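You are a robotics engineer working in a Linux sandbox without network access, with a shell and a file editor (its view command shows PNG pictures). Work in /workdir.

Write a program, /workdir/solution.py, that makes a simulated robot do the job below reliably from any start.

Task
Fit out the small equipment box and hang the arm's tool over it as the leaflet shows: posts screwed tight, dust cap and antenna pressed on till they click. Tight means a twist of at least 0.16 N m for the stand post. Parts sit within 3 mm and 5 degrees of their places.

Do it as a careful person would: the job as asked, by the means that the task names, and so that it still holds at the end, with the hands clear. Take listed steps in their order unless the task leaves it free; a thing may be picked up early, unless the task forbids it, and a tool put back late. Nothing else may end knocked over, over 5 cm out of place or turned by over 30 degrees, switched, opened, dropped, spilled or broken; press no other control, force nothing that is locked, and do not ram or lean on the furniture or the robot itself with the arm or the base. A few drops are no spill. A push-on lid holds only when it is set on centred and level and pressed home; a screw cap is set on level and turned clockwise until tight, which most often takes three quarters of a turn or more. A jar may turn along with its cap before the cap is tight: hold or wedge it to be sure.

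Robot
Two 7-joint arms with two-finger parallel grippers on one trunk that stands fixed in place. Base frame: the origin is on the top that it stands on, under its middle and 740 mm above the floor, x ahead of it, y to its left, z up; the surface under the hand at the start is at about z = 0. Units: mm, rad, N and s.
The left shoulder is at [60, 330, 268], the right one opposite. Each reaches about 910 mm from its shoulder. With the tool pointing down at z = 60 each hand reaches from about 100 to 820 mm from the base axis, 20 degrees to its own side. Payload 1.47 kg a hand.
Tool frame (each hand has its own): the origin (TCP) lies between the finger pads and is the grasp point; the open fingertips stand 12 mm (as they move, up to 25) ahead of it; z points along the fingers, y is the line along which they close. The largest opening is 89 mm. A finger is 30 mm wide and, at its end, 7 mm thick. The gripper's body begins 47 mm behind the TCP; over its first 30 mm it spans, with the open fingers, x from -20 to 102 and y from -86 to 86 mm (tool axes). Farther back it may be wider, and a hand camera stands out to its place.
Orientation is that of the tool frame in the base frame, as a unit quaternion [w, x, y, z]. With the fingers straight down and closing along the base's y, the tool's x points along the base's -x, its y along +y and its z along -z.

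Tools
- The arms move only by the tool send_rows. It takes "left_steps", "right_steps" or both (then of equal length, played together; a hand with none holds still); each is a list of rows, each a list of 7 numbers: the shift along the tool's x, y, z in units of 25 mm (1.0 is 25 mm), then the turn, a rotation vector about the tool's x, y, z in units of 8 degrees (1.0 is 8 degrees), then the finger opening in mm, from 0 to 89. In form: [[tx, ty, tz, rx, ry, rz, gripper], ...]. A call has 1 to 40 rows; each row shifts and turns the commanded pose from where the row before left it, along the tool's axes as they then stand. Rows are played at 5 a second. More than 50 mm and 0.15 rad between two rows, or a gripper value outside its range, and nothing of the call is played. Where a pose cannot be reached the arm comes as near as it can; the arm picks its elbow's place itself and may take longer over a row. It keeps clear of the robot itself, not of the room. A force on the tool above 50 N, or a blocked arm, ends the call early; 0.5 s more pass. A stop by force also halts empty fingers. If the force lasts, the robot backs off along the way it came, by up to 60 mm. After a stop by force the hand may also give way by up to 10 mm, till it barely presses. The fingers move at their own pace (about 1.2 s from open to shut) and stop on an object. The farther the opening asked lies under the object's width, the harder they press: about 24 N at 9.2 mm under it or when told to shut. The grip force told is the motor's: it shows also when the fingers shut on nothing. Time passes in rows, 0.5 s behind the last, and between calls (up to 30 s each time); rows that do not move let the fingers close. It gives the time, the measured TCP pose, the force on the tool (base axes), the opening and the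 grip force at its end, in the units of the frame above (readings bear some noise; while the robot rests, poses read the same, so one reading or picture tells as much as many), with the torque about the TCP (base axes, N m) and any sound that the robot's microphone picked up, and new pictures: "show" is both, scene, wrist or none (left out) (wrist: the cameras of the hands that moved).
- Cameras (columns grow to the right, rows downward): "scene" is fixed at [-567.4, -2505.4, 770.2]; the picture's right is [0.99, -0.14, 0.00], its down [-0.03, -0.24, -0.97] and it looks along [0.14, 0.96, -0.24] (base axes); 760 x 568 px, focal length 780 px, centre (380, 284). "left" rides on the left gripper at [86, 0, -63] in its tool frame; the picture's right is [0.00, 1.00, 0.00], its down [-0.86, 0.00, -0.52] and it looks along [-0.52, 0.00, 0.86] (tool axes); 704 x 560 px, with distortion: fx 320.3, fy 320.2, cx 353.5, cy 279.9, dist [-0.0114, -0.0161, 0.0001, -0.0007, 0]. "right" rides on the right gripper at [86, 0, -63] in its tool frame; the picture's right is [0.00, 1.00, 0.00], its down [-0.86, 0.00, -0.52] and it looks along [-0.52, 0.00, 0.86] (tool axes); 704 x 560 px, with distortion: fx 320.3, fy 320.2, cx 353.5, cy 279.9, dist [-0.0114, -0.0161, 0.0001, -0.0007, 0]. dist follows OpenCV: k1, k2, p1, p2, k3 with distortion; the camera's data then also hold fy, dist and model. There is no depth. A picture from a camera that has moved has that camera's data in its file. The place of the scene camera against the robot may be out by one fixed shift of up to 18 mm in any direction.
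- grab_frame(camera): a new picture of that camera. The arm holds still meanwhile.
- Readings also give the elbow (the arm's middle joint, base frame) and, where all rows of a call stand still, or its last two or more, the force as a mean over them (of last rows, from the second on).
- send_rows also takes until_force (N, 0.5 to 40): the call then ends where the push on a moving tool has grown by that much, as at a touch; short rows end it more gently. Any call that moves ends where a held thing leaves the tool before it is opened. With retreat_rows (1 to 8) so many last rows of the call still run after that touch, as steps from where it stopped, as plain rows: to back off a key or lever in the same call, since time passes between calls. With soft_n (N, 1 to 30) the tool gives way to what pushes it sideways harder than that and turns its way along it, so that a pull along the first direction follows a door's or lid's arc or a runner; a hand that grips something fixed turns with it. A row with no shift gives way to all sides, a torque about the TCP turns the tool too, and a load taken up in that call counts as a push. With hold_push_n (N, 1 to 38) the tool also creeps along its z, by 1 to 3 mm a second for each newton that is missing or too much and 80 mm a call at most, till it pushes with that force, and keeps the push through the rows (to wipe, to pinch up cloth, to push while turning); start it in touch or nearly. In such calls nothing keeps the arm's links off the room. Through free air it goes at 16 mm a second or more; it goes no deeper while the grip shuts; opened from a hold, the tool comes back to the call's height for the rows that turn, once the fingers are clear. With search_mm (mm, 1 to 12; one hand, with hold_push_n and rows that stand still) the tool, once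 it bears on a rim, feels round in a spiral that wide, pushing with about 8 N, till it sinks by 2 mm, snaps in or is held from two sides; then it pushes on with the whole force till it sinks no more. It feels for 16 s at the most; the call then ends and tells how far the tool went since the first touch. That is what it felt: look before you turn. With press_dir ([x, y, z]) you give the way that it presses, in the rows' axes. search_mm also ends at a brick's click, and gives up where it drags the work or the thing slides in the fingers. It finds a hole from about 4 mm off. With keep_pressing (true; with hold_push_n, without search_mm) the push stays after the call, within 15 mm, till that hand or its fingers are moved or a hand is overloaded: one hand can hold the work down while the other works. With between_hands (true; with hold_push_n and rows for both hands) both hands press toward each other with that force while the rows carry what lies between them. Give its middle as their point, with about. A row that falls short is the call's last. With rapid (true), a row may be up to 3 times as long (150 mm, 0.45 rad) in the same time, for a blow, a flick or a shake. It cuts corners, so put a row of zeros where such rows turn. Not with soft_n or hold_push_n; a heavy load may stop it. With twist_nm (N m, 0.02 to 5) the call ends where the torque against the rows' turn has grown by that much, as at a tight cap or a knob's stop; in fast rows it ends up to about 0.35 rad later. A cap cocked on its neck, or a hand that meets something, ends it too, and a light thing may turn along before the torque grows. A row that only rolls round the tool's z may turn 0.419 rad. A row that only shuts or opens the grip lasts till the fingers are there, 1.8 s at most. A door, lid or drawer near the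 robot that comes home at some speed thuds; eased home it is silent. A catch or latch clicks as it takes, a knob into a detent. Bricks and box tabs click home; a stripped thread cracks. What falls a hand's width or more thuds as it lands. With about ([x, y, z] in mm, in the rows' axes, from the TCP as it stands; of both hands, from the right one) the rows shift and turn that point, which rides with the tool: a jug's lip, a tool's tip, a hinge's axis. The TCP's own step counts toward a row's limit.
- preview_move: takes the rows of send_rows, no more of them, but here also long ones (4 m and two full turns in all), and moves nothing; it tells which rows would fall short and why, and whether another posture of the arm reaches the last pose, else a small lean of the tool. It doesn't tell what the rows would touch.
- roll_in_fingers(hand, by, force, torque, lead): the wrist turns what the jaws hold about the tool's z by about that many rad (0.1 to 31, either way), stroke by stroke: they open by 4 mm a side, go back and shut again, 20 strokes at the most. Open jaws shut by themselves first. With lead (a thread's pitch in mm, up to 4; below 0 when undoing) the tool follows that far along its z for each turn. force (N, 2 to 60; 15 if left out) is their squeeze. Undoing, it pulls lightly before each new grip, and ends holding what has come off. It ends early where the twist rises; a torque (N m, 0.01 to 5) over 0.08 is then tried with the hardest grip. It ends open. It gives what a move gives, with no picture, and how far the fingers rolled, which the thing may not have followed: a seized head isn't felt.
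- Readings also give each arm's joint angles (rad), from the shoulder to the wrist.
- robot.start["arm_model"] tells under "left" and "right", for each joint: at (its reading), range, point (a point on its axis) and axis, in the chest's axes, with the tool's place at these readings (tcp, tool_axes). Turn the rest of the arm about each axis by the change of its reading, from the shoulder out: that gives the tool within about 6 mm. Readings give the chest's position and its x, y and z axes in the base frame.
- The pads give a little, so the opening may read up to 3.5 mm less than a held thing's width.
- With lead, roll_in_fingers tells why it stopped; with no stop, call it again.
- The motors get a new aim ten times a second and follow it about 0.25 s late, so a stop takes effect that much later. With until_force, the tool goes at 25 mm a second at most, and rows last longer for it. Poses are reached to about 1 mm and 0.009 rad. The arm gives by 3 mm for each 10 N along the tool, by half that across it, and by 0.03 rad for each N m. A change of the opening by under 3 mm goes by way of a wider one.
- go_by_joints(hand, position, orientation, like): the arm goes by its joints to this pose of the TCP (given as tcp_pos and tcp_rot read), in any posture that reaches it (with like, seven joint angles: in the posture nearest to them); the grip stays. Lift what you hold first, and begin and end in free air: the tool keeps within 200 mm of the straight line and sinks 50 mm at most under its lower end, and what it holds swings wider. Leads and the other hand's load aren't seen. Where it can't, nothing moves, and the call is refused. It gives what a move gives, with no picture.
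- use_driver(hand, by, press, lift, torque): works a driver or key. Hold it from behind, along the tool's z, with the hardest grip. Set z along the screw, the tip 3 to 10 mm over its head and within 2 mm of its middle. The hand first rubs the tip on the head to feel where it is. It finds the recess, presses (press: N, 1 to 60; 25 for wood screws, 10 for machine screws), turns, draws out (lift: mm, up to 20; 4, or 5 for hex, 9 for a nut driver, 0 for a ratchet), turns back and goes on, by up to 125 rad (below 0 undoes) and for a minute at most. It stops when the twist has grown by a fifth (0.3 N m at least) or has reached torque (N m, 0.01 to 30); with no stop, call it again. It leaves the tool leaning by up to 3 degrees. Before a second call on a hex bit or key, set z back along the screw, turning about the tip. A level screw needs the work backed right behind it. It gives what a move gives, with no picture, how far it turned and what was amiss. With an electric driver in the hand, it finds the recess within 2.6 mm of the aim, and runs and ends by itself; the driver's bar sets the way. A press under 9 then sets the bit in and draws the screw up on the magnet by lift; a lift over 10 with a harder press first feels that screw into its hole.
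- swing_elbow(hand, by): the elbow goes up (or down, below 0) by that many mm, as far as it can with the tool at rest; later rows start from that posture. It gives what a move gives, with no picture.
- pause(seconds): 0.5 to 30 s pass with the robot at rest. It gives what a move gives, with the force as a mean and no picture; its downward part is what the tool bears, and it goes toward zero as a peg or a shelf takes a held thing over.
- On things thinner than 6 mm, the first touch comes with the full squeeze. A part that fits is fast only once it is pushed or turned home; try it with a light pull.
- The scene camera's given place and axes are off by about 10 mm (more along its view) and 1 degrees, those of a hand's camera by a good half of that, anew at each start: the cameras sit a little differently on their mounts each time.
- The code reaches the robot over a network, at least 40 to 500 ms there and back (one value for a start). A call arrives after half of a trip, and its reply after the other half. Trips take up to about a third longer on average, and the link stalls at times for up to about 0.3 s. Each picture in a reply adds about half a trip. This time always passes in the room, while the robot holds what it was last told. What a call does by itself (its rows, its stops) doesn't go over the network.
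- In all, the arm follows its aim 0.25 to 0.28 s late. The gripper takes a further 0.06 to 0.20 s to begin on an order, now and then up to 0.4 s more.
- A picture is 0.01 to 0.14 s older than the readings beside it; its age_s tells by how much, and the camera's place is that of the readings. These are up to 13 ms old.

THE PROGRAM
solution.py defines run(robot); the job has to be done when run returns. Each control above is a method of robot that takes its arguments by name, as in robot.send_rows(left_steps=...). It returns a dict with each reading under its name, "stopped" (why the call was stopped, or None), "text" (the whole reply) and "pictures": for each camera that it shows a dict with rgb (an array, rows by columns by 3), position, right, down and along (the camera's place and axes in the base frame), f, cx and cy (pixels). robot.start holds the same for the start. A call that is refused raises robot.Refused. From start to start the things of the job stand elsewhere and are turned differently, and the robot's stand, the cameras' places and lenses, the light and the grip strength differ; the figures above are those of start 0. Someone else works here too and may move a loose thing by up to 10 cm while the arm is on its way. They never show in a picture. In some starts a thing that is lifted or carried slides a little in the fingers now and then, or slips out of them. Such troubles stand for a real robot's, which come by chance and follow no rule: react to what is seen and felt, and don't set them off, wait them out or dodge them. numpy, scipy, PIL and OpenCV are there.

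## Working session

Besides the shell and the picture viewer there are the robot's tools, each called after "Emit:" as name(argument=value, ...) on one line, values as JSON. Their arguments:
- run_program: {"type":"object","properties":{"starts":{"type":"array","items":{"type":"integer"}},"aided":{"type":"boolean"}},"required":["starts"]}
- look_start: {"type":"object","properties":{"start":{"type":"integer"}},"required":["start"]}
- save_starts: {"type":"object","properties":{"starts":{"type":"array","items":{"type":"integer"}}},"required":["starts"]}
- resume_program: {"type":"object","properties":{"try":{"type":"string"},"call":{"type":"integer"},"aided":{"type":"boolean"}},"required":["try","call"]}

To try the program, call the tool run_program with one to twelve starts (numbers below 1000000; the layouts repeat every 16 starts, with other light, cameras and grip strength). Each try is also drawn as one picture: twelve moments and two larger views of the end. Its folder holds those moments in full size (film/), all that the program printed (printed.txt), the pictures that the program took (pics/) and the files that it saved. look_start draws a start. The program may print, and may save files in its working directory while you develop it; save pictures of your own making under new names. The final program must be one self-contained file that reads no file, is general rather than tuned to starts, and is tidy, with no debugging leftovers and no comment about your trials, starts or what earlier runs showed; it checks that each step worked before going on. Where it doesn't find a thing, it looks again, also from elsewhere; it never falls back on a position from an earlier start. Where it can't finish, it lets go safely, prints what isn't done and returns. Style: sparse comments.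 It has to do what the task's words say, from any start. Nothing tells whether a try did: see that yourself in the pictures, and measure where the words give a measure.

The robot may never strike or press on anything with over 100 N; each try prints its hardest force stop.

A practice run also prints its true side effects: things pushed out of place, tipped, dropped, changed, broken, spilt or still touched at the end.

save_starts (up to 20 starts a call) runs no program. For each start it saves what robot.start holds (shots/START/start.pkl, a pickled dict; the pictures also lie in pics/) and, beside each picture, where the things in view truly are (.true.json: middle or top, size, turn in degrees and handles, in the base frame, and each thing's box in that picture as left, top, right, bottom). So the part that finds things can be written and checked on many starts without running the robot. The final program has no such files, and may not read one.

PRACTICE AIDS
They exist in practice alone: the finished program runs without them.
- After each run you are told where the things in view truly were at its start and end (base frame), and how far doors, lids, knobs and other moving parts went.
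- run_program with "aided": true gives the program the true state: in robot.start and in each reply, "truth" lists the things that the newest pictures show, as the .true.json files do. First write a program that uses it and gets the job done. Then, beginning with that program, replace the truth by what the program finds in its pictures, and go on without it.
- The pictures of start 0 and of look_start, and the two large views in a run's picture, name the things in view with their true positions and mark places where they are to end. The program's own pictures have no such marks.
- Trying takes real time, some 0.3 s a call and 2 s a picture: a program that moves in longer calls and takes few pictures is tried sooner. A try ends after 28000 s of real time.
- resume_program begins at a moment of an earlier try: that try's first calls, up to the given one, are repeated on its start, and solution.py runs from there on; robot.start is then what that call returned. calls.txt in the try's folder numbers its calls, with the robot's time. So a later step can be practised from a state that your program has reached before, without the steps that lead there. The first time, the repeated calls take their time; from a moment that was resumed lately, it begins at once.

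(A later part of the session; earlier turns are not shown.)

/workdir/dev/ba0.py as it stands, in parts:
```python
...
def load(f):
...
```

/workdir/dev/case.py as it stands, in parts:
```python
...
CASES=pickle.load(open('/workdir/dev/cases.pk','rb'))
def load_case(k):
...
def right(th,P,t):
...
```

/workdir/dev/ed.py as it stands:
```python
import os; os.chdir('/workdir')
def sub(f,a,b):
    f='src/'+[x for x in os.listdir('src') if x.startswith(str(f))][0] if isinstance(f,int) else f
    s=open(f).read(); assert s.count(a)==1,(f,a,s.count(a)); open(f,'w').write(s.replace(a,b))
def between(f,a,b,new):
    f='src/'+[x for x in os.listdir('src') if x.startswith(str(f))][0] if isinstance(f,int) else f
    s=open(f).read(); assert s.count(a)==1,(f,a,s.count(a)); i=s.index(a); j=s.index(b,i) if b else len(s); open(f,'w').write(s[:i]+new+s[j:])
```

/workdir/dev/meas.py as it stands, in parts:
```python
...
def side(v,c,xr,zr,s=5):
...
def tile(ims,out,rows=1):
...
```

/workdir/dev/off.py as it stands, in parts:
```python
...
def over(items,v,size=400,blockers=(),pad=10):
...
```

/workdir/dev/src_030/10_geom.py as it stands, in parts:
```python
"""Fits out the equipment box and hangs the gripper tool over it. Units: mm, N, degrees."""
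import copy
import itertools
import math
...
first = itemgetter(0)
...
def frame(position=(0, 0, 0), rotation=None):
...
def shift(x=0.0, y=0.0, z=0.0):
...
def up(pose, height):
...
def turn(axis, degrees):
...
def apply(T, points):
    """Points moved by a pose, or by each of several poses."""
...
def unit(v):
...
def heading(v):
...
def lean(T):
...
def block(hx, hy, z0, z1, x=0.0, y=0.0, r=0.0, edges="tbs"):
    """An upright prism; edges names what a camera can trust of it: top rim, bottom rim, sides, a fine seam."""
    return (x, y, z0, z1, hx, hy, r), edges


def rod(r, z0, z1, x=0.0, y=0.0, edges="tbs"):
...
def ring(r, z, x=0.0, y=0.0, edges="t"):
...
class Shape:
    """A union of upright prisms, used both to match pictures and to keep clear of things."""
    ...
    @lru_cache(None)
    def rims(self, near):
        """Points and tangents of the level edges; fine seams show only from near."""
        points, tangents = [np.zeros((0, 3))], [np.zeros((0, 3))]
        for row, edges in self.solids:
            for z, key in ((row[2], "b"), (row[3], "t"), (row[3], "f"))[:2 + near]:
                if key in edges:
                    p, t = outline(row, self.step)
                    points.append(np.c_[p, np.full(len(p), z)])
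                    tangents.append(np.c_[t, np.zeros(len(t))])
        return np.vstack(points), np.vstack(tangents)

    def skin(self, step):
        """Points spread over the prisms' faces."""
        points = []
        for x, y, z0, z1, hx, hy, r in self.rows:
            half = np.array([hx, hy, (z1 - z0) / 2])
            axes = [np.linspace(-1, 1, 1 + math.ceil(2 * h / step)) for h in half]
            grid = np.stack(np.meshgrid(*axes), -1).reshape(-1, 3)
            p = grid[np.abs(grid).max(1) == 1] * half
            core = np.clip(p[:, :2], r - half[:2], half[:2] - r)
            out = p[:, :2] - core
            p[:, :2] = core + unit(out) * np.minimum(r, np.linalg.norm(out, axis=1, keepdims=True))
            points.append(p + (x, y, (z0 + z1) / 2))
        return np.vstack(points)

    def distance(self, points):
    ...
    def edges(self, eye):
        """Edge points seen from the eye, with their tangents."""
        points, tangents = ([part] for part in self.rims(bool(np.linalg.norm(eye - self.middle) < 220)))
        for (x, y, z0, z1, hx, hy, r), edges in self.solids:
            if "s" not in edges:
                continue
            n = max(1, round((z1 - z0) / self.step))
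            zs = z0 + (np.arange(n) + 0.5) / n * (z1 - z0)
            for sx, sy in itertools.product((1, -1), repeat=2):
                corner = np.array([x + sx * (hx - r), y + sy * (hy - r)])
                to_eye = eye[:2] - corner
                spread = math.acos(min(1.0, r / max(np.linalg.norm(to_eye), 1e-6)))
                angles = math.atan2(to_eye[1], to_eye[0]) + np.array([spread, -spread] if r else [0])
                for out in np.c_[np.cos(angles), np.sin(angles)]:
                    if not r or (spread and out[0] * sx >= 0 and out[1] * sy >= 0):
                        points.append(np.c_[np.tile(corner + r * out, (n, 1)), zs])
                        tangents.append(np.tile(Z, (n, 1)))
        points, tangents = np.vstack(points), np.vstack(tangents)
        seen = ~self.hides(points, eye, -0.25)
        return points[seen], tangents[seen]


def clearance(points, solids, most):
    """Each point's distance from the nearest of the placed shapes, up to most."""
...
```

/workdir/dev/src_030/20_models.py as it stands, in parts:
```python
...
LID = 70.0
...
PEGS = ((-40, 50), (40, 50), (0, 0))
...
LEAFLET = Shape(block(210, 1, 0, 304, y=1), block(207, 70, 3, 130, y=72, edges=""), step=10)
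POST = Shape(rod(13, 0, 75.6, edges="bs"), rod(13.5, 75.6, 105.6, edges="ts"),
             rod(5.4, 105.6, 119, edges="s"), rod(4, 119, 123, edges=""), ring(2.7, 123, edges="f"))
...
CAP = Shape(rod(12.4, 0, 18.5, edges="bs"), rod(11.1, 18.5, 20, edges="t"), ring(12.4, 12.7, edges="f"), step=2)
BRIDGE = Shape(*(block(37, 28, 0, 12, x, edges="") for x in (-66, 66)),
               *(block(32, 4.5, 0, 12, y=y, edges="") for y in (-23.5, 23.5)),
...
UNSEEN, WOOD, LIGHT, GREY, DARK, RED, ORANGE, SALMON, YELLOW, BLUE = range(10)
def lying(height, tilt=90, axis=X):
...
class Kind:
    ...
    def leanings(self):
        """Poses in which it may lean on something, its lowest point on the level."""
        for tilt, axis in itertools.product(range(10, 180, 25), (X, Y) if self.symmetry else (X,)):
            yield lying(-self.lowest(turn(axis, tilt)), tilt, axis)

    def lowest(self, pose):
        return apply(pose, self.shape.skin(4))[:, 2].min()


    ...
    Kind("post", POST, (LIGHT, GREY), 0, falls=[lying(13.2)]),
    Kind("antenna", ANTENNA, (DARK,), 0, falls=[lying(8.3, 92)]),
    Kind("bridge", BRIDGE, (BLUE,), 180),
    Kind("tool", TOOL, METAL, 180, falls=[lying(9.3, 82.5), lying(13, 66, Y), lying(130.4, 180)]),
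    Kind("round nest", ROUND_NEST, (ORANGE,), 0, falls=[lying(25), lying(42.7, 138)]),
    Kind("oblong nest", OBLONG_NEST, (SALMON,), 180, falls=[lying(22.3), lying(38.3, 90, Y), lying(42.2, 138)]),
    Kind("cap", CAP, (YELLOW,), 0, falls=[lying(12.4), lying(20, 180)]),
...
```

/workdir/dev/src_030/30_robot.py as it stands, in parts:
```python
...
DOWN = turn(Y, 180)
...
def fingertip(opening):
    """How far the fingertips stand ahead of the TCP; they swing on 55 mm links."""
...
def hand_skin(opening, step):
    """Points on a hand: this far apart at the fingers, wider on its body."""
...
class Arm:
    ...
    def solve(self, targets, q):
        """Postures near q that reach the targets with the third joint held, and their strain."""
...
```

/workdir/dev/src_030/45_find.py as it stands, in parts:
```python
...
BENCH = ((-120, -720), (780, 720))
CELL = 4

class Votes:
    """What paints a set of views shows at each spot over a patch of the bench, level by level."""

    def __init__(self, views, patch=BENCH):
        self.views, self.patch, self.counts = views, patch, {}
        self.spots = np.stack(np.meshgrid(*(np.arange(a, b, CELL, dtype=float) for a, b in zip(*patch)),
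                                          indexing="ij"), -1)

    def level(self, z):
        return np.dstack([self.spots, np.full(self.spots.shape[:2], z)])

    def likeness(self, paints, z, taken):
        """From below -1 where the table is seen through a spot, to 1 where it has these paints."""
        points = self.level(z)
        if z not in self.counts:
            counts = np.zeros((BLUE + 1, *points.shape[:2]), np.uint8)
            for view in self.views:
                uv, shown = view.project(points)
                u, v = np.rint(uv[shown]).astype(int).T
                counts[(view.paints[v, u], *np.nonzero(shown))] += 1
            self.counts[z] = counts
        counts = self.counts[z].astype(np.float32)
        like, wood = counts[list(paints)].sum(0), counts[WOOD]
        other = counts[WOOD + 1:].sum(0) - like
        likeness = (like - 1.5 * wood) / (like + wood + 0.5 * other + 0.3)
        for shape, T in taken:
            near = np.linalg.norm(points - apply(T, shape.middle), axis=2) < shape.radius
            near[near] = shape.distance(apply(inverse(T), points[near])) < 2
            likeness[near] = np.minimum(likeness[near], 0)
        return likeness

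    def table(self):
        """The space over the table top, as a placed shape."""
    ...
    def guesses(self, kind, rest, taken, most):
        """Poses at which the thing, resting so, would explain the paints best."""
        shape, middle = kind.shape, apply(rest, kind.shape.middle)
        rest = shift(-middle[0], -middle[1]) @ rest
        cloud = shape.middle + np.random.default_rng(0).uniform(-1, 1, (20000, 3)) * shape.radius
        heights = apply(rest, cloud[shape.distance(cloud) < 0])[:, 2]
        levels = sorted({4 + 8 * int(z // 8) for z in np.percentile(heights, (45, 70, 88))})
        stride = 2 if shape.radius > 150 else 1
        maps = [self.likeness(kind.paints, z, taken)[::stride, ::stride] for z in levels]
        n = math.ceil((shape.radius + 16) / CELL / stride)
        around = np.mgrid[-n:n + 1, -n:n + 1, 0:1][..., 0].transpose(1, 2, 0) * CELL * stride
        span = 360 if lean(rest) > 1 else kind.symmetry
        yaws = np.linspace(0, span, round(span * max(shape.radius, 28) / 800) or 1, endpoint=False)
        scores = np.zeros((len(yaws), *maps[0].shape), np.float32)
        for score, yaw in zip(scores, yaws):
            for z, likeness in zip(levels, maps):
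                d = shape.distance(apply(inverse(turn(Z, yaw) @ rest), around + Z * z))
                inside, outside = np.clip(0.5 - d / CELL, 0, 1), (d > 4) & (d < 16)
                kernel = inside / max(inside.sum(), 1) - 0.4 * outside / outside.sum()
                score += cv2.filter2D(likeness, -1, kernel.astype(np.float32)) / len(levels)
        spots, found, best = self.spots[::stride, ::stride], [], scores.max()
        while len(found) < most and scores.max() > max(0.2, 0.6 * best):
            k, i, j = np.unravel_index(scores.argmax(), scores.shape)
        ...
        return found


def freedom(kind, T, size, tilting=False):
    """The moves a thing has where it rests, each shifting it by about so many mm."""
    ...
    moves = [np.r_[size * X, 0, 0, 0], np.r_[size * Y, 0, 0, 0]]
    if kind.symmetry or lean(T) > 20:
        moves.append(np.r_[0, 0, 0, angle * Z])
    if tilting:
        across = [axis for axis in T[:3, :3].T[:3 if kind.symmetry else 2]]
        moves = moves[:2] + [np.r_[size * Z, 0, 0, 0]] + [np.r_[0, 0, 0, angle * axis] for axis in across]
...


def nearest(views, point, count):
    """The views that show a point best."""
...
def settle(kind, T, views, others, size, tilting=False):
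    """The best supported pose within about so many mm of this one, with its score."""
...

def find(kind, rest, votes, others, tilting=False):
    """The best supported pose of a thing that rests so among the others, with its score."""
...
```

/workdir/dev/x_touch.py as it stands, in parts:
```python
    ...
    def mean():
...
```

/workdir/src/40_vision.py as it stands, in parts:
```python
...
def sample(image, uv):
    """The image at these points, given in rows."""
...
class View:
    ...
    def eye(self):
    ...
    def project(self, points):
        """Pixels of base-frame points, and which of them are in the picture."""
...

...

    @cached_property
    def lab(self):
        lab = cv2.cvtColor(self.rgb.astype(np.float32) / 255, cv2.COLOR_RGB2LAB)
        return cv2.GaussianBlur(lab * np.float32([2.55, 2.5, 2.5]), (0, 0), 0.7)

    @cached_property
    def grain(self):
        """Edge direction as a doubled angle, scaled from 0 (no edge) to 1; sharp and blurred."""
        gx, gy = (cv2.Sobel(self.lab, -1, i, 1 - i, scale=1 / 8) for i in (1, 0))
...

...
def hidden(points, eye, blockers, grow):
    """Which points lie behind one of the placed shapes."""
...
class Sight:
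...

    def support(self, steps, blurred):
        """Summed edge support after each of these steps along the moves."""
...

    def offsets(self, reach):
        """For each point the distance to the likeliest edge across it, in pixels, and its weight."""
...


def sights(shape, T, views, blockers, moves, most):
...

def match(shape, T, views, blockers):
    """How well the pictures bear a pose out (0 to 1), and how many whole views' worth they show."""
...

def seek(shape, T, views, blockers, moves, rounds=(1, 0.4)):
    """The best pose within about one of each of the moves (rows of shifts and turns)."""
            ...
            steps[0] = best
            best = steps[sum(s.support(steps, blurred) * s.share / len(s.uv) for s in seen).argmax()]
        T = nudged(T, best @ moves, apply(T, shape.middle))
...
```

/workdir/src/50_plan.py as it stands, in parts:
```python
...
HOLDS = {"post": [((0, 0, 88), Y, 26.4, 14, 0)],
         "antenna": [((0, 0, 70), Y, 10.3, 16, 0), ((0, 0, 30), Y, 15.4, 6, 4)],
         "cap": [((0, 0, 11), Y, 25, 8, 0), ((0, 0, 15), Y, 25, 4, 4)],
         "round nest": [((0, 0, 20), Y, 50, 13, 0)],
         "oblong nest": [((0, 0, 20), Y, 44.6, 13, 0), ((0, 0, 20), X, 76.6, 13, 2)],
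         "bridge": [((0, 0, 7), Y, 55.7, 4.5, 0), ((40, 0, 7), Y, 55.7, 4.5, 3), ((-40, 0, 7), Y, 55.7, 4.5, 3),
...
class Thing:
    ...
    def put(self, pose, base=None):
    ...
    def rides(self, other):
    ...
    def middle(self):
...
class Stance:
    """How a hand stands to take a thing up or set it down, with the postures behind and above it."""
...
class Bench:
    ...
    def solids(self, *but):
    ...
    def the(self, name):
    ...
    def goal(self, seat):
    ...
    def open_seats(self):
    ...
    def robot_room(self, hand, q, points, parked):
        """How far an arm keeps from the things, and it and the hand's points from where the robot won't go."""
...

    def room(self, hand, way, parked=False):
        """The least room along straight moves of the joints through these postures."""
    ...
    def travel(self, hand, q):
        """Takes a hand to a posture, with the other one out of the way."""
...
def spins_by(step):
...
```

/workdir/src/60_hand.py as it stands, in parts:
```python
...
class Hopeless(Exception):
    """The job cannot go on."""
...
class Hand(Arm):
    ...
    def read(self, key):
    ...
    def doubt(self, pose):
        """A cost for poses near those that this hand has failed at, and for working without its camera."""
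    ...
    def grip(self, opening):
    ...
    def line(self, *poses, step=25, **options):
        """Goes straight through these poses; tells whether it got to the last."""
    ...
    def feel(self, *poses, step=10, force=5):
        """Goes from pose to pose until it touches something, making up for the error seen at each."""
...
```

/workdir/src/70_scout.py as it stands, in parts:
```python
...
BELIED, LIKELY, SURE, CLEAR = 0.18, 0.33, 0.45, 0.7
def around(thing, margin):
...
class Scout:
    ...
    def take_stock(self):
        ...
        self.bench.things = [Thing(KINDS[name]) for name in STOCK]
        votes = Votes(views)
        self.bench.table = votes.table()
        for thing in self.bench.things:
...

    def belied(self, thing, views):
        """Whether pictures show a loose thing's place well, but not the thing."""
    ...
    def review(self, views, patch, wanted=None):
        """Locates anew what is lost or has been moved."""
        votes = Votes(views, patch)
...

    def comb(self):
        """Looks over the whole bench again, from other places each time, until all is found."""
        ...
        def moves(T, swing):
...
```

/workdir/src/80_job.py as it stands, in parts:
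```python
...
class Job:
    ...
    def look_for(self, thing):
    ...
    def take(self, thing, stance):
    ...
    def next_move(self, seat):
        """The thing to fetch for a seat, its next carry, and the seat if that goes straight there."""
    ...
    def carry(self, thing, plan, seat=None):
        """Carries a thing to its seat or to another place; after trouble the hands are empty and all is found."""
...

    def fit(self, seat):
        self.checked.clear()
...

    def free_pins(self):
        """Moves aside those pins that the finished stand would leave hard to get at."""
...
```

View /workdir/pics/m.png

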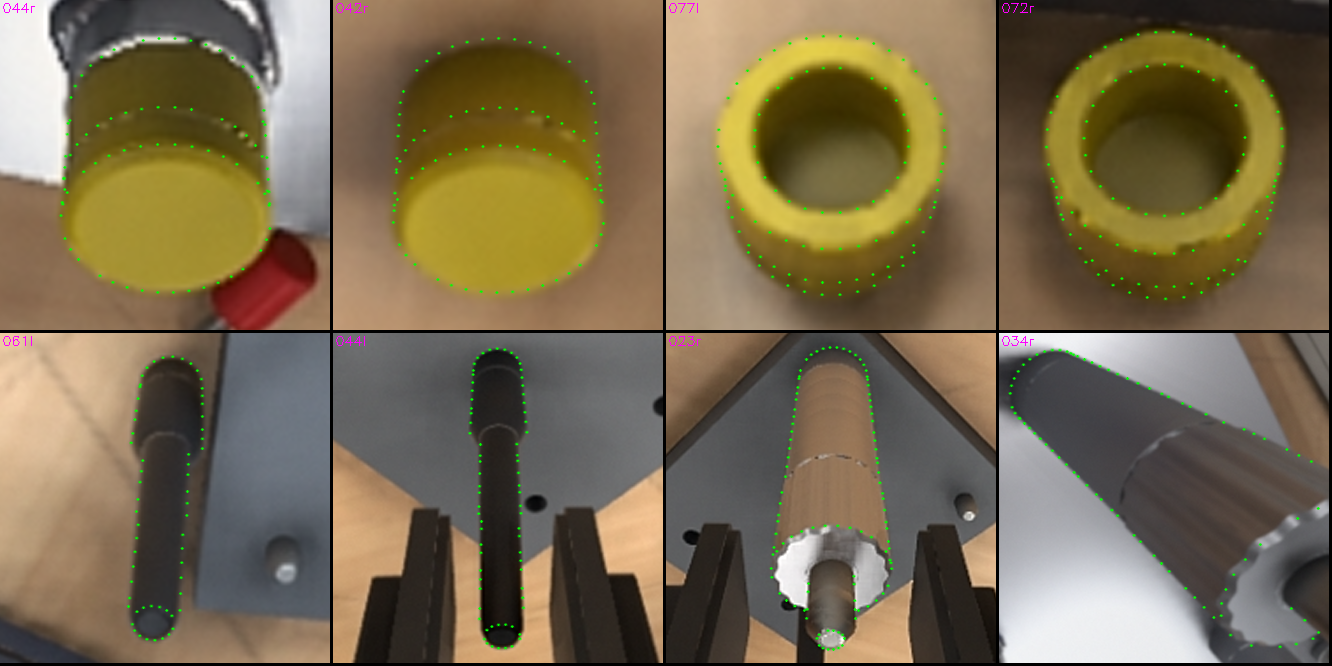

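```bash
cd /workdir; export OMP_NUM_THREADS=1 OPENBLAS_NUM_THREADS=1; cat > /tmp/e.py <<'E'
exec(open('/workdir/dev/ed.py').read())
between(20,'POST = Shape(','BRIDGE = Shape(','''POST = Shape(rod(12.9, 0, 75.6, edges="bs"), rod(13.3, 75.6, 105, edges="ts"), ring(13.3, 75.6, edges="f"),
             rod(5, 105, 119, edges="s"), rod(4, 119, 123, edges=""), ring(2.7, 123, edges="f"))
ROUND_NEST = Shape(rod(25, 0, 34.4), ring(25, 15.2, edges="f"), ring(5.5, 0),
                   rod(6.9, 34.4, 41.8, edges="ts"), rod(4, 41.8, 54, edges="s"))
OBLONG_NEST = Shape(block(38.3, 22.3, 0, 35.7), block(38.3, 22.3, 14.4, 14.4, edges="f"),
                    *(rod(6.9, 35.7, 41.8, x, edges="ts") for x in (-22, 22)),
                    *(rod(4, 41.8, 54, x, edges="s") for x in (-22, 22)), *(ring(5.5, 0, x) for x in (-22, 22)))
ANTENNA = Shape(rod(7.7, 0, 38, edges="bs"), rod(4.8, 38, 70, edges="s"), rod(4.2, 70, 99, edges="s"),
                rod(3.3, 99, 101.5, edges="t"))
CAP = Shape(rod(12.4, 0, 18.3, edges="bs"), rod(12.2, 18.3, 19.4, edges="t"), rod(11, 19.4, 20, edges=""),
            ring(12.4, 12.7, edges="f"), ring(8.4, 0), step=2)
''')
sub(20,'''            yield lying(-self.lowest(turn(axis, tilt)), tilt, axis)

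    def lowest(self, pose):
        return apply(pose, self.shape.skin(4))[:, 2].min()
''','''            yield lying(-apply(turn(axis, tilt), self.shape.skin(4))[:, 2].min(), tilt, axis)
''')
sub(10,'''    def skin(self, step):''','''    @cached_property
    def core(self):
        """Points spread through the shape's inside."""
        cloud = self.middle + np.random.default_rng(0).uniform(-1, 1, (5000, 3)) * self.half
        return cloud[self.distance(cloud) < 0][:500]

    @lru_cache(None)
    def skin(self, step):''')
between(45,'''class Votes:''','''    def level(''','''class Votes:
    """What paints a set of views shows at each spot over a patch of the bench, where no screen is in the way."""

    def __init__(self, views, patch=BENCH, screens=()):
        self.views, self.patch, self.screens, self.counts = views, patch, screens, {}
        self.spots = np.stack(np.meshgrid(*(np.arange(a, b, CELL, dtype=float) for a, b in zip(*patch)),
                                          indexing="ij"), -1)

''')
sub(45,'''                counts[(view.paints[v, u], *np.nonzero(shown))] += 1
''','''                seen = view.paints[v, u]
                painted = np.nonzero(seen > WOOD)[0]
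                seen[painted[hidden(points[shown][painted], view.eye, self.screens, 0)]] = UNSEEN
                counts[(seen, *np.nonzero(shown))] += 1
''')
sub(45,'''        cloud = shape.middle + np.random.default_rng(0).uniform(-1, 1, (20000, 3)) * shape.radius
        heights = apply(rest, cloud[shape.distance(cloud) < 0])[:, 2]
        levels = sorted({4 + 8 * int(z // 8) for z in np.percentile(heights, (45, 70, 88))})''','''        levels = sorted({4 + 8 * int(z // 8) for z in np.percentile(apply(rest, shape.core)[:, 2], (45, 70, 88))})''')
sub(45,'''        span = 360 if lean(rest) > 1 else kind.symmetry''','''        span = 360 if 1 < lean(rest) < 179 else kind.symmetry''')
sub(45,'''    if kind.symmetry or lean(T) > 20:''','''    if kind.symmetry or 20 < lean(T) < 160:''')
sub(45,'''        across = [axis for axis in T[:3, :3].T[:3 if kind.symmetry else 2]]''','''        across = T[:3, :3].T[:3 if kind.symmetry else 2]''')
between(45,'''def find(''',None,'''def credit(kind, T, views, others, play):
    """A pose's score, cut where little of it shows, its ends or paint do not, or it is sunk or afloat beyond play."""
    shape, views = kind.shape, nearest(views, apply(T, kind.shape.middle), 10)
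    score, shown = match(shape, T, views, others)
    if kind.name not in HOLDS:
        return score * shown / (shown + 0.2)
    core, skin, paints = apply(T, shape.core), apply(T, shape.skin(5)), [[UNSEEN]]
    for view in views:
        uv, inside = view.project(core)
        u, v = np.rint(uv[inside & ~hidden(core, view.eye, others + view.robot_parts, 0)]).astype(int).T
        paints.append(view.paints[v, u])
    painted = np.isin(np.concatenate(paints), kind.paints).mean()
    ends = match(shape, T, views, others, T[:3, 2])[0]
    misfit = abs(np.minimum(clearance(skin, others, 30), skin[:, 2]).min())
    cuts = np.clip([shown / min(2, 0.4 * len(views)), 0.5 + painted, 0.4 + 2 * ends], 0, 1)
    return score * cuts.prod() - 0.03 * max(misfit - play, 0)


def find(kind, rest, votes, others, tilting=False):
    """The most credible pose of a thing that rests so among the others, with its credit."""
    tried = []
    for vote, T in votes.guesses(kind, rest, others, 10):
        views = nearest(votes.views, apply(T, kind.shape.middle), 7)
        T = seek(kind.shape, T, views, others, freedom(kind, T, 6 + kind.shape.radius / 15, tilting), (1,))
        tried.append((credit(kind, T, views, others, 10) * vote ** 0.5, T))
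    poses = [settle(kind, T, votes.views, others, 8 if tilting else 4, tilting)[1]
             for _, T in sorted(tried, key=first)[-3:]]
    return max(((credit(kind, T, votes.views, others, 4), T) for T in poses), key=first, default=(0.0, None))
''')
between(40,'''    def support(self''','''    def offsets(''','''    def support(self, steps, blurred, weights=1):
        """Mean edge support after each of these steps along the moves."""
        nx, ny = self.normal.T
        grain = sample(self.view.grain[blurred], self.uv + np.tensordot(steps, self.flow, 1))
        return (grain[..., 0] @ (weights * (nx * nx - ny * ny)) + grain[..., 1] @ (weights * 2 * nx * ny)) / len(nx)

''')
between(40,'''def match(''','''def seek(''','''def match(shape, T, views, blockers, facing=None):
    """How well the edges, or those facing one way, bear a pose out (0 to 1), and how many views' worth there are."""
    total = shown = 0
    for sight in sights(shape, T, views, blockers, np.eye(6)[:3], 400):
        weights = 1 if facing is None else (unit(np.tensordot(facing, sight.flow, 1)) * sight.normal).sum(1) ** 2
        total += sight.support(np.zeros((1, 3)), False, weights)[0] * sight.share
        shown += np.mean(weights) * sight.share
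    return total / max(shown, 1e-6), shown


''')
sub(40,'s.support(steps, blurred) * s.share / len(s.uv) for','s.support(steps, blurred) * s.share for')
between(70,'''        votes = Votes(views)
        self.bench.table''','''    def belied(''','''        self.bench.table = Votes(views).table()
        self.review(views, BENCH)
        self.comb()

    def candidates(self, thing, votes):
        """Credits and poses of a thing, and what it would stand on, the likeliest places first."""
        kind, others, views = thing.kind, self.others(thing), votes.views
        box, block = self.bench.the("box"), self.bench.the("peg block")

        def near(poses, size, tilting):
            poses = (settle(kind, T, views, others, size, tilting)[1] for T in poses)
            return max(((credit(kind, T, views, others, 12), T) for T in poses), key=first, default=(0.0, None))

        def lying_at(height):
            best = find(kind, up(kind.rest, height), votes, others)
            for fall in kind.falls if best[0] < CLEAR else ():
                score, pose = find(kind, up(fall, height), votes, others, lean(fall) < 179)
                best = max(best, (score - 0.03, pose), key=first)
            return best

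        if not thing.lost:
            yield *near([thing.pose], 4, bool(thing.base) and thing.rides(box)), thing.base
        if kind.name in ("post", "antenna") and not block.lost:
            poses = [block.pose @ shift(*peg, 26) for peg in PEGS]
            yield *near([T for T in poses if clearance(apply(T, [30 * Z]), others, 10)[0] > 5], 1.5, False), block
        for seat in self.bench.open_seats():
            base = self.bench.the(seat.base)
            if seat.name == kind.name and thing.local is not None and base.rides(box) and not box.lost:
                yield *near([up(self.bench.goal(seat), height) for height in (3, 11)], 5, True), base
        yield *lying_at(0), None
        for base, height in ((box, LID), (block, 26)):
            if kind.name in HOLDS and not base.lost:
                yield *lying_at(height), base
        if kind.name in HOLDS and thing.local is not None and votes.patch is not BENCH:
            for base, height in ((None, 0), (block, 26), (box, LID)):
                found = (find(kind, up(pose, height), votes, others, True) for pose in kind.leanings())
                score, pose = max(found, key=first)
                yield score - 0.06, pose, base

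    def locate(self, thing, votes):
        best, enough = (0.0, None, None), SURE if thing.local is None else SURE + 0.15
        for found in self.candidates(thing, votes):
            if found[0] > best[0] + 0.02:
                best = found
            if best[0] > enough:
                break
        thing.lost = best[0] < LIKELY
        if not thing.lost:
            thing.put(*best[1:])

''')
between(70,'''        """Locates anew what is lost''','''    def comb(''','''        """Locates what is lost or has been moved: first the large things, then the parts that these may hide."""
        screens = []
        for parts in (False, True):
            votes, things = Votes(views, patch, screens), [t for t in self.bench.things if (t.name in HOLDS) == parts]
            for thing in things:
                if thing is wanted or thing.lost or self.belied(thing, views):
                    self.locate(thing, votes)
            screens = [(thing.kind.shape, thing.pose) for thing in things if not thing.lost] + self.bench.fixed

''')
E
python /tmp/e.py; cat > dev/tcase.py <<'E'
exec(open('/workdir/dev/case.py').read())
ks=[int(a) for a in sys.argv[2:]] or range(int(sys.argv[1]),len(CASES),2)
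for k in ks:
    J,V,th,t=load_case(k); t0=time.process_time(); C=J.scout.candidates; sc=[]
    def cand(th,v):
        for c in C(th,v): sc.append(f"{100*c[0]:.0f}"+'*'*bool(right(th,c[1],t))); yield c
    J.scout.candidates=cand
    J.scout.locate(th,Votes(V,around(th,200),[(o.kind.shape,o.pose) for o in J.bench.things if o.name not in HOLDS]+J.bench.fixed))
    res='lost' if th.lost else 'ok' if right(th,th.pose,t) else f'WRONG {th.middle} l{lean(th.pose):.0f}'
    if th.lost and t: res='MISS'
    print(k,th.name,t and t['tilt'],res,*sc,f'{time.process_time()-t0:.0f}s',flush=True)
    if res=='ok': pickle.dump((th.pose,th.base and J.bench.things.index(th.base)),open(f'/workdir/dev/found/{k}.pk','wb'))
E
mkdir -p dev/found; (python dev/tcase.py 0 > /tmp/f0.log 2>&1 &) ; python dev/tcase.py 1 > /tmp/f1.log 2>&1; while pgrep -f tcase.py >/dev/null; do sleep 3; done; sort -n /tmp/f0.log /tmp/f1.log | grep -v "nest 0 ok\|None lost\|pin 90 ok\|bridge 0 ok"
```

```text
Still running in the background as job /tmp/bash_jobs.1000/d3888a205d34 (pid 2793).
```

```bash
cd /workdir; cat /tmp/bash_jobs.1000/d3888a205d34/std*; export OMP_NUM_THREADS=1 OPENBLAS_NUM_THREADS=1; cat > dev/tcplan.py <<'E'
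exec(open('/workdir/dev/case.py').read())
def found_case(k):
    J,V,th,t=load_case(k); P,b=pickle.load(open(f'/workdir/dev/found/{k}.pk','rb')); th.put(P,None if b is None else J.bench.things[b])
    for o in J.bench.things:
        if o is not th and o.name==th.name and not o.seat: o.name='other'
    return J,th,next(s for s in J.bench.open_seats() if s.name==th.name)
if sys.argv[0].endswith('tcplan.py'):
  for k in map(int,sys.argv[1:]):
    if not os.path.exists(f'/workdir/dev/found/{k}.pk'): continue
    J,th,seat=found_case(k); t0=time.process_time(); _,p,s=J.next_move(seat)
    print(k,th.name,th.middle.round(),f'l{lean(th.pose):.0f}','NOPLAN' if not p else f"{p.take.grasp.cost:.0f}+{p.take.cost:.0f}+{p.leave.cost:.0f} {'direct' if s else f'via l{lean(p.goal):.0f}'}",f'{time.process_time()-t0:.0f}s',flush=True)
E
(timeout 500 python dev/tcplan.py 2 5 15 23 26 35 41 44 > /tmp/f0.log 2>&1 &) ; timeout 500 python dev/tcplan.py 54 57 58 72 73 83 84 85 31 42 > /tmp/f1.log 2>&1; while pgrep -f tcplan.py >/dev/null; do sleep 3; done; sort -n /tmp/f0.log /tmp/f1.log
```

```text
0 pin 180 ok 9 6 62* 2s
1 tool 180 ok 27 65* 7s
2 post 105 ok 2 2 2 33 15 56* 53* 8 20 31s
3 post 0 ok 58* 7 1 9 24 22 14 7 21 28s
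5 cap 180 WRONG [464.41  30.61  10.  ] l0 5 71 1s
7 tool 82 ok 1 60* 7s
8 tool 16 ok 15 21 5 7 61* 48s
9 cap None WRONG [353.63 215.5   22.17] l25 11 40 12 9 55 48 43 18s
11 post 0 ok 66* 0s
12 post 0 ok 1 66* 1s
15 post 36 ok 1 5 15 7 17 44* 17 11 30s
16 post 36 ok 1 5 4 9 15 48* 14 10 35s
17 post 36 ok 1 1 4 4 21 42* 22 13 31s
19 post 36 ok 2 5 35 5 27 36 41* 13 29s
20 antenna 0 ok 7 3 9 -26 63* 6s
21 post 36 ok 1 3 23 5 23 51* 23 17 32s
22 cap 180 WRONG [ 250.95 -117.86   10.  ] l0 14 74 1s
23 post 90 ok -0 2 3 28 13 42* 23 5 10 31s
24 post 90 WRONG [507.62 -29.1   10.68] l90 1 5 36 7 18 35 17 11 46s
25 post 90 WRONG [ 544.08 -102.64   70.18] l37 1 3 28 19 -4 30 35 10 27s
26 round nest 140 ok 1 71* 5s
27 post None WRONG [395.5  191.32 131.5 ] l0 1 3 5 67 4s
29 pin 90 WRONG [88.7  92.84  9.63] l93 50* 2 -17 45* 56 -7 20s
30 post None WRONG [396.26 188.76 131.5 ] l0 -0 8 0 49 0 13 7 44 14s
31 antenna 93 ok 2 4 78* 2s
32 post None WRONG [540.76 242.77  22.53] l91 0 6 36 5 31 34 22 11 35s
33 cap 90 ok 15 58* -68 52* 55* 48 -64 22s
34 post 90 WRONG [506.31 -10.53  13.56] l88 0 10 44 8 5 17 21 27 30s
35 post 90 WRONG [ 500.64 -118.93    8.13] l90 2 2 37 10 10 37* 6 6 26s
36 post 90 MISS -0 6 13 7 24 22 16 10 27s
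37 post 90 ok 2 2 41* 15 22 17 15 15 31s
39 post 0 ok 57* 4 13 19 57* 12 53* 17 33s
41 oblong nest 139 ok 3 71* 7s
42 antenna 93 ok 2 5 60* 6 3 57* 8 1 37s
44 antenna 93 ok 2 11 57* 4 47 55* 21 4 39s
45 cap 180 WRONG [195.37 225.47  10.  ] l0 7 78 1s
47 post 90 ok 0 2 6 8 4 58* 55* 55* 0 37s
51 cap 0 ok 11 84* 1s
54 round nest 90 ok 0 58* -73 58* 55* 54* -6 23s
57 post 90 ok 3 5 3 55* 18 6 52* 10 14 32s
58 post 90 WRONG [ 519.09 -278.09   14.81] l90 1 4 2 55 10 16 52 7 14 31s
59 post 90 WRONG [ 519.14 -278.08   14.84] l90 1 4 2 56 7 20 44 15 10 37s
60 post 90 MISS 1 2 1 12 5 -6 21 10 25 38s
61 post 90 MISS 1 2 1 25 4 10 20 20 3 37s
62 post 90 MISS -0 2 8 12 13 25 24 28 16 34s
63 post 90 MISS -0 2 8 30 13 11 28 28 30 30s
65 post 90 MISS 2 4 3 24 18 5 27 13 18 34s
66 post 90 WRONG [ 518.26 -273.83   11.62] l93 2 4 3 38 10 38 41 27 15 30s
67 antenna 0 ok 7 4 12 7 56* 22 52* 1 35s
69 post 90 WRONG [537.87 -79.42  53.24] l102 5 7 8 16 38 42 22 30 33 17s
70 antenna 0 WRONG [ 413.68 -243.04   68.32] l56 5 8 48 12 57 56 60 46 11s
71 cap 180 WRONG [405.22 421.17  10.  ] l0 10 79 1s
73 post 60 ok 2 3 3 7 6 48* 5 -0 38s
74 post 60 ok 3 7 20 8 15 51* 23 11 38s
79 pin None WRONG [ 53.99 -14.5    8.  ] l90 50 -35 15 44 25 -1 22s
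80 post None WRONG [379.38 215.84  45.23] l117 6 2 11 14 -9 62 18s
81 antenna 0 ok 8 4 5 -25 67* 8s
82 pin None WRONG [ 65.15 -18.65  14.44] l116 9 7 -10 38 25 -3 25s
83 post 90 ok 1 12 4 56* 12 13 53* 10 8 34s
84 post 90 ok 1 4 54* 49 25 51* 6 21 30s
85 post 90 WRONG [ 248.83 -117.83   13.54] l91 1 3 49 5 2 45 5 5 40s
87 antenna 0 ok 74* 1s
88 cap 0 ok 6 85* 2s
90 tool 82 ok 26 62* 7s
91 tool 82 ok 29 64* 5s
92 tool 82 ok 26 63* 6s
99 antenna 0 ok 3 2 61* 3s
100 post None WRONG [395.77 143.9  131.5 ] l0 2 3 35 40 7 36 25 34 25s
101 cap 0 ok 15 86* 1s
2 post [ 520. -432.   25.] l105 3+0+2 via l0 1s
15 post [ 366. -266.   59.] l36 1+1+0 via l0 0s
23 post [514. -11.  16.] l87 14+6+0 via l90 6s
26 round nest [236. 170.  22.] l140 13+7+1 via l90 13s
31 antenna [ 601. -356.    8.] l94 5+0+1 direct 0s
41 oblong nest [ 344. -231.   48.] l140 NOPLAN 13s
42 antenna [ 395. -377.    8.] l94 5+0+1 direct 0s
44 antenna [ 437. -184.    6.] l94 NOPLAN 7s
54 round nest [ 127. -258.   25.] l91 8+7+0 via l90 21s
57 post [ 520. -278.   15.] l90 3+0+1 via l0 1s
72 pin [ 57. -19.   8.] l90 NOPLAN 6s
73 post [ 430. -294.   42.] l60 7+4+1 via l0 3s
83 post [ 303. -144.   14.] l90 3+2+1 via l0 1s
84 post [ 276. -218.   13.] l89 4+2+0 via l0 1s
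```

```bash
cd /workdir; export OMP_NUM_THREADS=1 OPENBLAS_NUM_THREADS=1; cat > /tmp/a.py <<'E'
exec(open('/workdir/dev/case.py').read())
ims=[]
for k in (58,60,65,23,35,36,85,69):
    J,V,th,t=load_case(k); O=J.scout.others(th); K=th.kind; R=[]
    for yaw in range(0,360,10):
        T=shift(*t['centre'])@turn(Z,yaw)@turn(X,90)@shift(z=-61.5); s,T=settle(K,T,V,O,5); R.append((credit(K,T,V,O,4),yaw,T))
    c,yaw,T=max(R,key=first); rev=max(r[0] for r in R if abs((r[1]-yaw)%360-180)<25)
    votes=Votes(V,around(th,200),[(o.kind.shape,o.pose) for o in J.bench.things if o.name not in HOLDS]+J.bench.fixed)
    G=votes.guesses(K,K.falls[0],O,40); m=apply(T,K.shape.middle)
    near=[(i,round(g[0],2),round(np.linalg.norm(apply(g[1],K.shape.middle)-m)),round(math.degrees(math.acos(g[1][:3,2]@T[:3,2])))) for i,g in enumerate(G) if np.linalg.norm(apply(g[1],K.shape.middle)-m)<35]
    print(k,f'credit {c:.2f} rev {rev:.2f}',np.round(match(K.shape,T,V,O),2),'ends %.2f'%match(K.shape,T,V,O,T[:3,2])[0],'room %.1f'%clearance(apply(T,K.shape.skin(5)),O,30).min(),'top vote %.2f'%G[0][0],near[:4])
    if k in (58,35): ims+=[over([(K.shape,T)],v,250,O,20) for v in V]
tile(ims,rows=2)
E
python /tmp/a.py
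```

```text
58 credit 0.37 rev 0.00 [0.39 3.36] ends 0.27 room -0.1 top vote 0.86 [(1, 0.85, 11, 7), (2, 0.84, 31, 180), (3, 0.83, 15, 7), (4, 0.82, 8, 180)]
60 credit 0.31 rev -0.02 [0.45 1.55] ends 0.33 room -5.2 top vote 0.84 [(0, 0.84, 31, 2), (1, 0.81, 17, 175), (2, 0.8, 16, 175), (3, 0.8, 11, 2)]
65 credit 0.33 rev -0.03 [0.51 2.8 ] ends 0.19 room -6.3 top vote 0.79 [(0, 0.79, 28, 160), (1, 0.79, 27, 162), (2, 0.77, 10, 1), (3, 0.75, 28, 24)]
23 credit 0.49 rev 0.04 [0.49 5.  ] ends 0.42 room 5.4 top vote 0.99 [(0, 0.99, 10, 177), (1, 0.97, 2, 3), (2, 0.85, 23, 9), (3, 0.79, 15, 177)]
35 credit 0.53 rev 0.10 [0.53 5.  ] ends 0.46 room 4.8 top vote 1.13 [(0, 1.13, 2, 3), (1, 1.12, 11, 177), (2, 0.85, 26, 10), (4, 0.79, 14, 164)]
36 credit 0.46 rev 0.08 [0.44 3.49] ends 0.29 room 8.6 top vote 0.86 [(0, 0.86, 9, 9), (1, 0.85, 9, 177), (2, 0.81, 11, 146), (3, 0.81, 16, 140)]
85 credit 0.57 rev 0.05 [0.57 4.98] ends 0.41 room 7.0 top vote 1.04 [(0, 1.04, 3, 2), (1, 0.97, 12, 172), (11, 0.76, 22, 2), (34, 0.66, 29, 10)]
69 credit 0.44 rev 0.10 [0.44 0.84] ends 0.41 room 10.1 top vote 0.75 [(0, 0.75, 15, 33), (1, 0.7, 23, 153), (4, 0.66, 3, 17), (5, 0.66, 13, 116)]
```

View /workdir/pics/m.png

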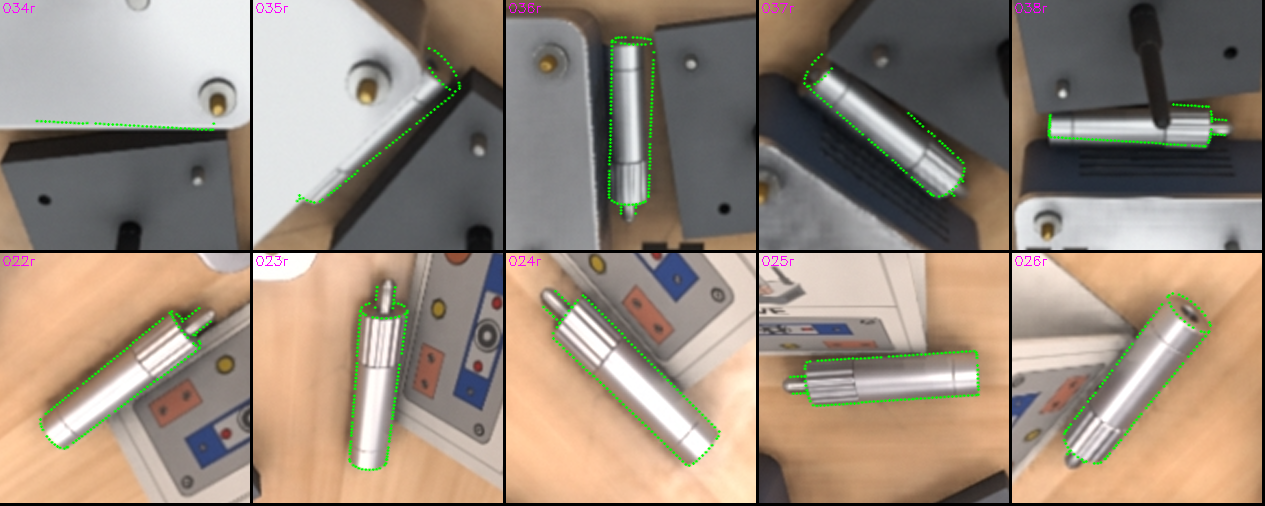

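```bash
cd /workdir; export OMP_NUM_THREADS=1 OPENBLAS_NUM_THREADS=1; cat > /tmp/e.py <<'E'
exec(open('/workdir/dev/ed.py').read())
sub(10,'''what a camera can trust of it: top rim, bottom rim, sides, a fine seam."""''','''what a camera can trust: top rim, bottom rim, sides, a fine seam, a groove."""''')
between(10,'''    def rims(self''','''                    p, t = outline''','''    def rims(self, showing):
        """Points and tangents of the level edges of these sorts."""
        points, tangents = [np.zeros((0, 3))], [np.zeros((0, 3))]
        for row, edges in self.solids:
            for z, keys in ((row[2], "b"), (row[3], showing)):
                if set(keys) & set(edges):
''')
sub(10,'''        """Edge points seen from the eye, with their tangents."""
        points, tangents = ([part] for part in self.rims(bool(np.linalg.norm(eye - self.middle) < 220)))
''','''        """Edge points seen from the eye, with their tangents; seams show from near, and grooves from the side."""
        near, broadside = np.linalg.norm(eye - self.middle) < 220, abs(unit(eye - self.middle)[2]) < 0.65
        points, tangents = ([part] for part in self.rims("t" + "f" * int(near) + "g" * int(broadside)))
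''')
sub(20,'''rod(13.3, 75.6, 105, edges="ts"), ring(13.3, 75.6, edges="f"),
''','''rod(13.3, 75.6, 105, edges="ts"),
             ring(12.9, 15.3, edges="g"), ring(13.3, 75.6, edges="fg"),
''')
sub(20,'lying(8.3, 92)','lying(8.6, 93)')
sub(20,'lying(42.7, 138)','lying(42.9, 140)'); sub(20,'lying(42.2, 138)','lying(42.3, 139)')
sub(45,'''    misfit = abs(np.minimum(clearance(skin, others, 30), skin[:, 2]).min())''','''    misfit = abs(min(clearance(np.vstack([skin, core]), others, 30).min(), skin[:, 2].min()))''')
between(70,'''        def near(poses''','''        if not thing.lost:
            yield''','''        def near(poses, size, tilting, play=7):
            poses = (settle(kind, T, views, others, size, tilting)[1] for T in poses if T is not None)
            return max(((credit(kind, T, views, others, play), T) for T in poses), key=first, default=(0.0, None))

        def lying_at(height):
            best = find(kind, up(kind.rest, height), votes, others)
            for fall in kind.falls if thing.local is not None or best[0] < SURE else ():
                flat = find(kind, up(fall, height), votes, others)
                score, pose = near([flat[1]], 2, True, 3)
                score, pose = max(flat, (score - 0.05, pose), key=first)
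                best = max(best, (score + (0.08 if lean(fall) > 179 else -0.03), pose), key=first)
            return best

''')
sub(50,'''    def room(self, hand, way''','''    def pushes(self, thing):
        """Level strokes of shut fingertips that would give a thing more room: merit, first pose and last pose."""
        others, own, tips = self.solids(thing) + self.fixed, [(thing.kind.shape, thing.pose)], hand_skin(0, 8)
        skin, lengths = apply(thing.pose, thing.kind.shape.skin(6)), np.arange(0, 151, 15)
        level, axis = max(skin[:, 2].min() + 3, thing.middle[2] - 12), heading(thing.pose[:3, 2])
        slants = [np.eye(4)] + [turn(apply(spin, X), tilt) for spin in spins_by(45) for tilt in (20, 40)]
        for course in turn(Z, axis) @ spins_by(22.5):
            steps = np.outer(lengths, course[:3, 0])[:, None]
            room = clearance(skin + steps, others, 45).min(1)
            free = (room > min(room[0], 0) - 1 - lengths / 10) & (np.r_[0, room[:-1]] < 45)
            free &= clearance(thing.middle + steps[:, 0], [self.table], 1) < -70
            for slant, spin in itertools.product(slants, spins_by(90)) if free[1] else ():
                pose = course @ slant @ spin @ DOWN @ shift(z=-fingertip(0))
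                pose = shift(*thing.middle[:2], level - apply(pose, tips)[:, 2].min()) @ pose
                behind = clearance(apply(pose, tips) - 0.6 * steps, own, 6).min(1) > 5
                pose = frame(-0.6 * steps[behind.argmax(), 0]) @ pose
                clear = clearance(apply(pose, tips) + steps, others, 4).min(1) > 3
                n = np.cumprod(clear[0] & clear[1:] & free[:-1]).sum() - 1
                if behind.any() and n > 0:
                    yield room[n] + lengths[n] / 20 - lean(slant) / 8, pose, frame(steps[n + 1, 0]) @ pose

    def shove(self, thing):
        """The best push that a hand can reach: the hand, its posture behind the stroke, and the stroke's ends."""
        options = [(merit - 3 * hand.doubt(start), hand, start, end)
                   for merit, start, end in self.pushes(thing) for hand in self.hands]
        for _, hand, start, end in sorted(options, key=first, reverse=True):
            way = np.array([*(start @ shift(z=-d) for d in (Stance.BACK, 50, 25, 12, 0)), end])
            points, posture = apply(way, hand_skin(0, 8)), hand.posture(start)
            if posture is not None and clearance(points[:-1], self.solids() + self.fixed, 3).min() > 2:
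                q, strain = hand.solve(way, posture)
                if strain.max() < 8 and np.abs(q - posture).max() < 1 and self.robot_room(hand, q, points, True).min() > 6:
                    return hand, q[0], start, end
        return None

    def room(self, hand, way''')
between(80,'''    def fit(self, seat):''','''    def free_pins''','''    def shove(self, thing):
        """Pushes a thing that the fingers cannot get round towards the open; tells whether there was a way to."""
        push = self.bench.shove(thing)
        if push:
            hand, posture, start, end = push
            hand.failed.append(start)
            hand.grip(0)
            with contextlib.suppress(Blocked):
                self.bench.travel(hand, posture)
                hand.feel(start @ shift(z=-25), start, end, force=5)
                hand.line(frame(-4 * unit((end - start)[:3, 3])) @ hand.aim)
                hand.feel(hand.aim @ shift(z=-Stance.BACK), force=10)
                self.look_for(thing)
        return bool(push)

    def fit(self, seat):
        self.checked.clear()
        for _ in range(12):
            thing, plan, to_seat = self.next_move(seat)
            if plan:
                self.carry(thing, plan, to_seat)
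            elif not self.shove(thing):
                break
            if thing.seat:
                return
        raise Hopeless(f"the {seat.name} could not be fitted")

''')
sub(10,'import copy\n','import contextlib\nimport copy\n')
E
python /tmp/e.py; cat > /tmp/a.py <<'E'
exec(open('/workdir/dev/tcplan.py').read())
for k in map(int,sys.argv[1:]):
    J,th,seat=found_case(k); t0=time.process_time(); p=J.bench.shove(th)
    print(k,th.name,th.middle.round(),p and (p[0].name,p[2][:3,3].round(),p[2][:3,2].round(2),(p[3]-p[2])[:3,3].round()),f'{time.process_time()-t0:.0f}s',flush=True)
E
(python dev/tcase.py 0 5 22 45 51 88 101 35 36 85 58 27 9 26 41 7 > /tmp/f0.log 2>&1 &) ; python /tmp/a.py 41 44 72 54 23; python dev/tcase.py 0 60 65 29 70 31 0 1 > /tmp/f1.log 2>&1; while pgrep -f tcase.py >/dev/null; do sleep 3; done; sort -n /tmp/f0.log /tmp/f1.log
```

```text
41 oblong nest [ 344. -231.   48.] ('left', array([ 372., -196.,   60.]), array([ 0., -0., -1.]), array([ -93., -118.,    0.])) 3s
44 antenna [ 437. -184.    6.] None 3s
72 pin [ 57. -19.   8.] None 5s
54 round nest [ 127. -258.   25.] ('right', array([ 183., -265.,   36.]), array([-0.25, -0.59, -0.77]), array([-138.,   58.,    0.])) 4s
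23 post [514. -11.  16.] ('left', array([524.,  73.,  32.]), array([ 0.28,  0.19, -0.94]), array([ -5., -30.,   0.])) 3s
0 pin 180 ok 9 6 73* 2s
1 tool 180 ok 27 76* 5s
5 cap 180 ok 5 84* 3s
7 tool 82 ok 1 60* 23 17 57* 57* 31 60s
9 cap None WRONG [353.63 215.5   22.17] l25 11 34 46 13 55 48 43 13s
22 cap 180 ok 14 87* 3s
26 round nest 140 ok 1 70* 4s
27 post None lost 1 2 1 30 -10 12 11 28 13s
29 pin 90 ok 50* 8 -17 45* 47 -7 18s
31 antenna 93 ok 2 4 73* 1s
35 post 90 MISS 2 2 27* 8 6 17* 6 3 30s
36 post 90 MISS 0 3 24* 8 10 21 13 10 33s
41 oblong nest 139 ok 3 -1 3 70* 15s
45 cap 180 ok 7 90* 3s
51 cap 0 ok 11 84* 3s
58 post 90 MISS 1 2 2 27 9 7 26 12 14 22s
60 post 90 MISS 1 1 2 16* 5 10 11 10 10 32s
65 post 90 MISS 2 5 3 11 11 6 27 17 14 24s
70 antenna 0 WRONG [ 413.68 -243.04   68.32] l56 5 8 44 27 56* 56 60 46 8s
85 post 90 MISS 1 1 26* 5 7 20* 5 9 28s
88 cap 0 ok 6 85* 3s
101 cap 0 ok 15 86* 3s
```

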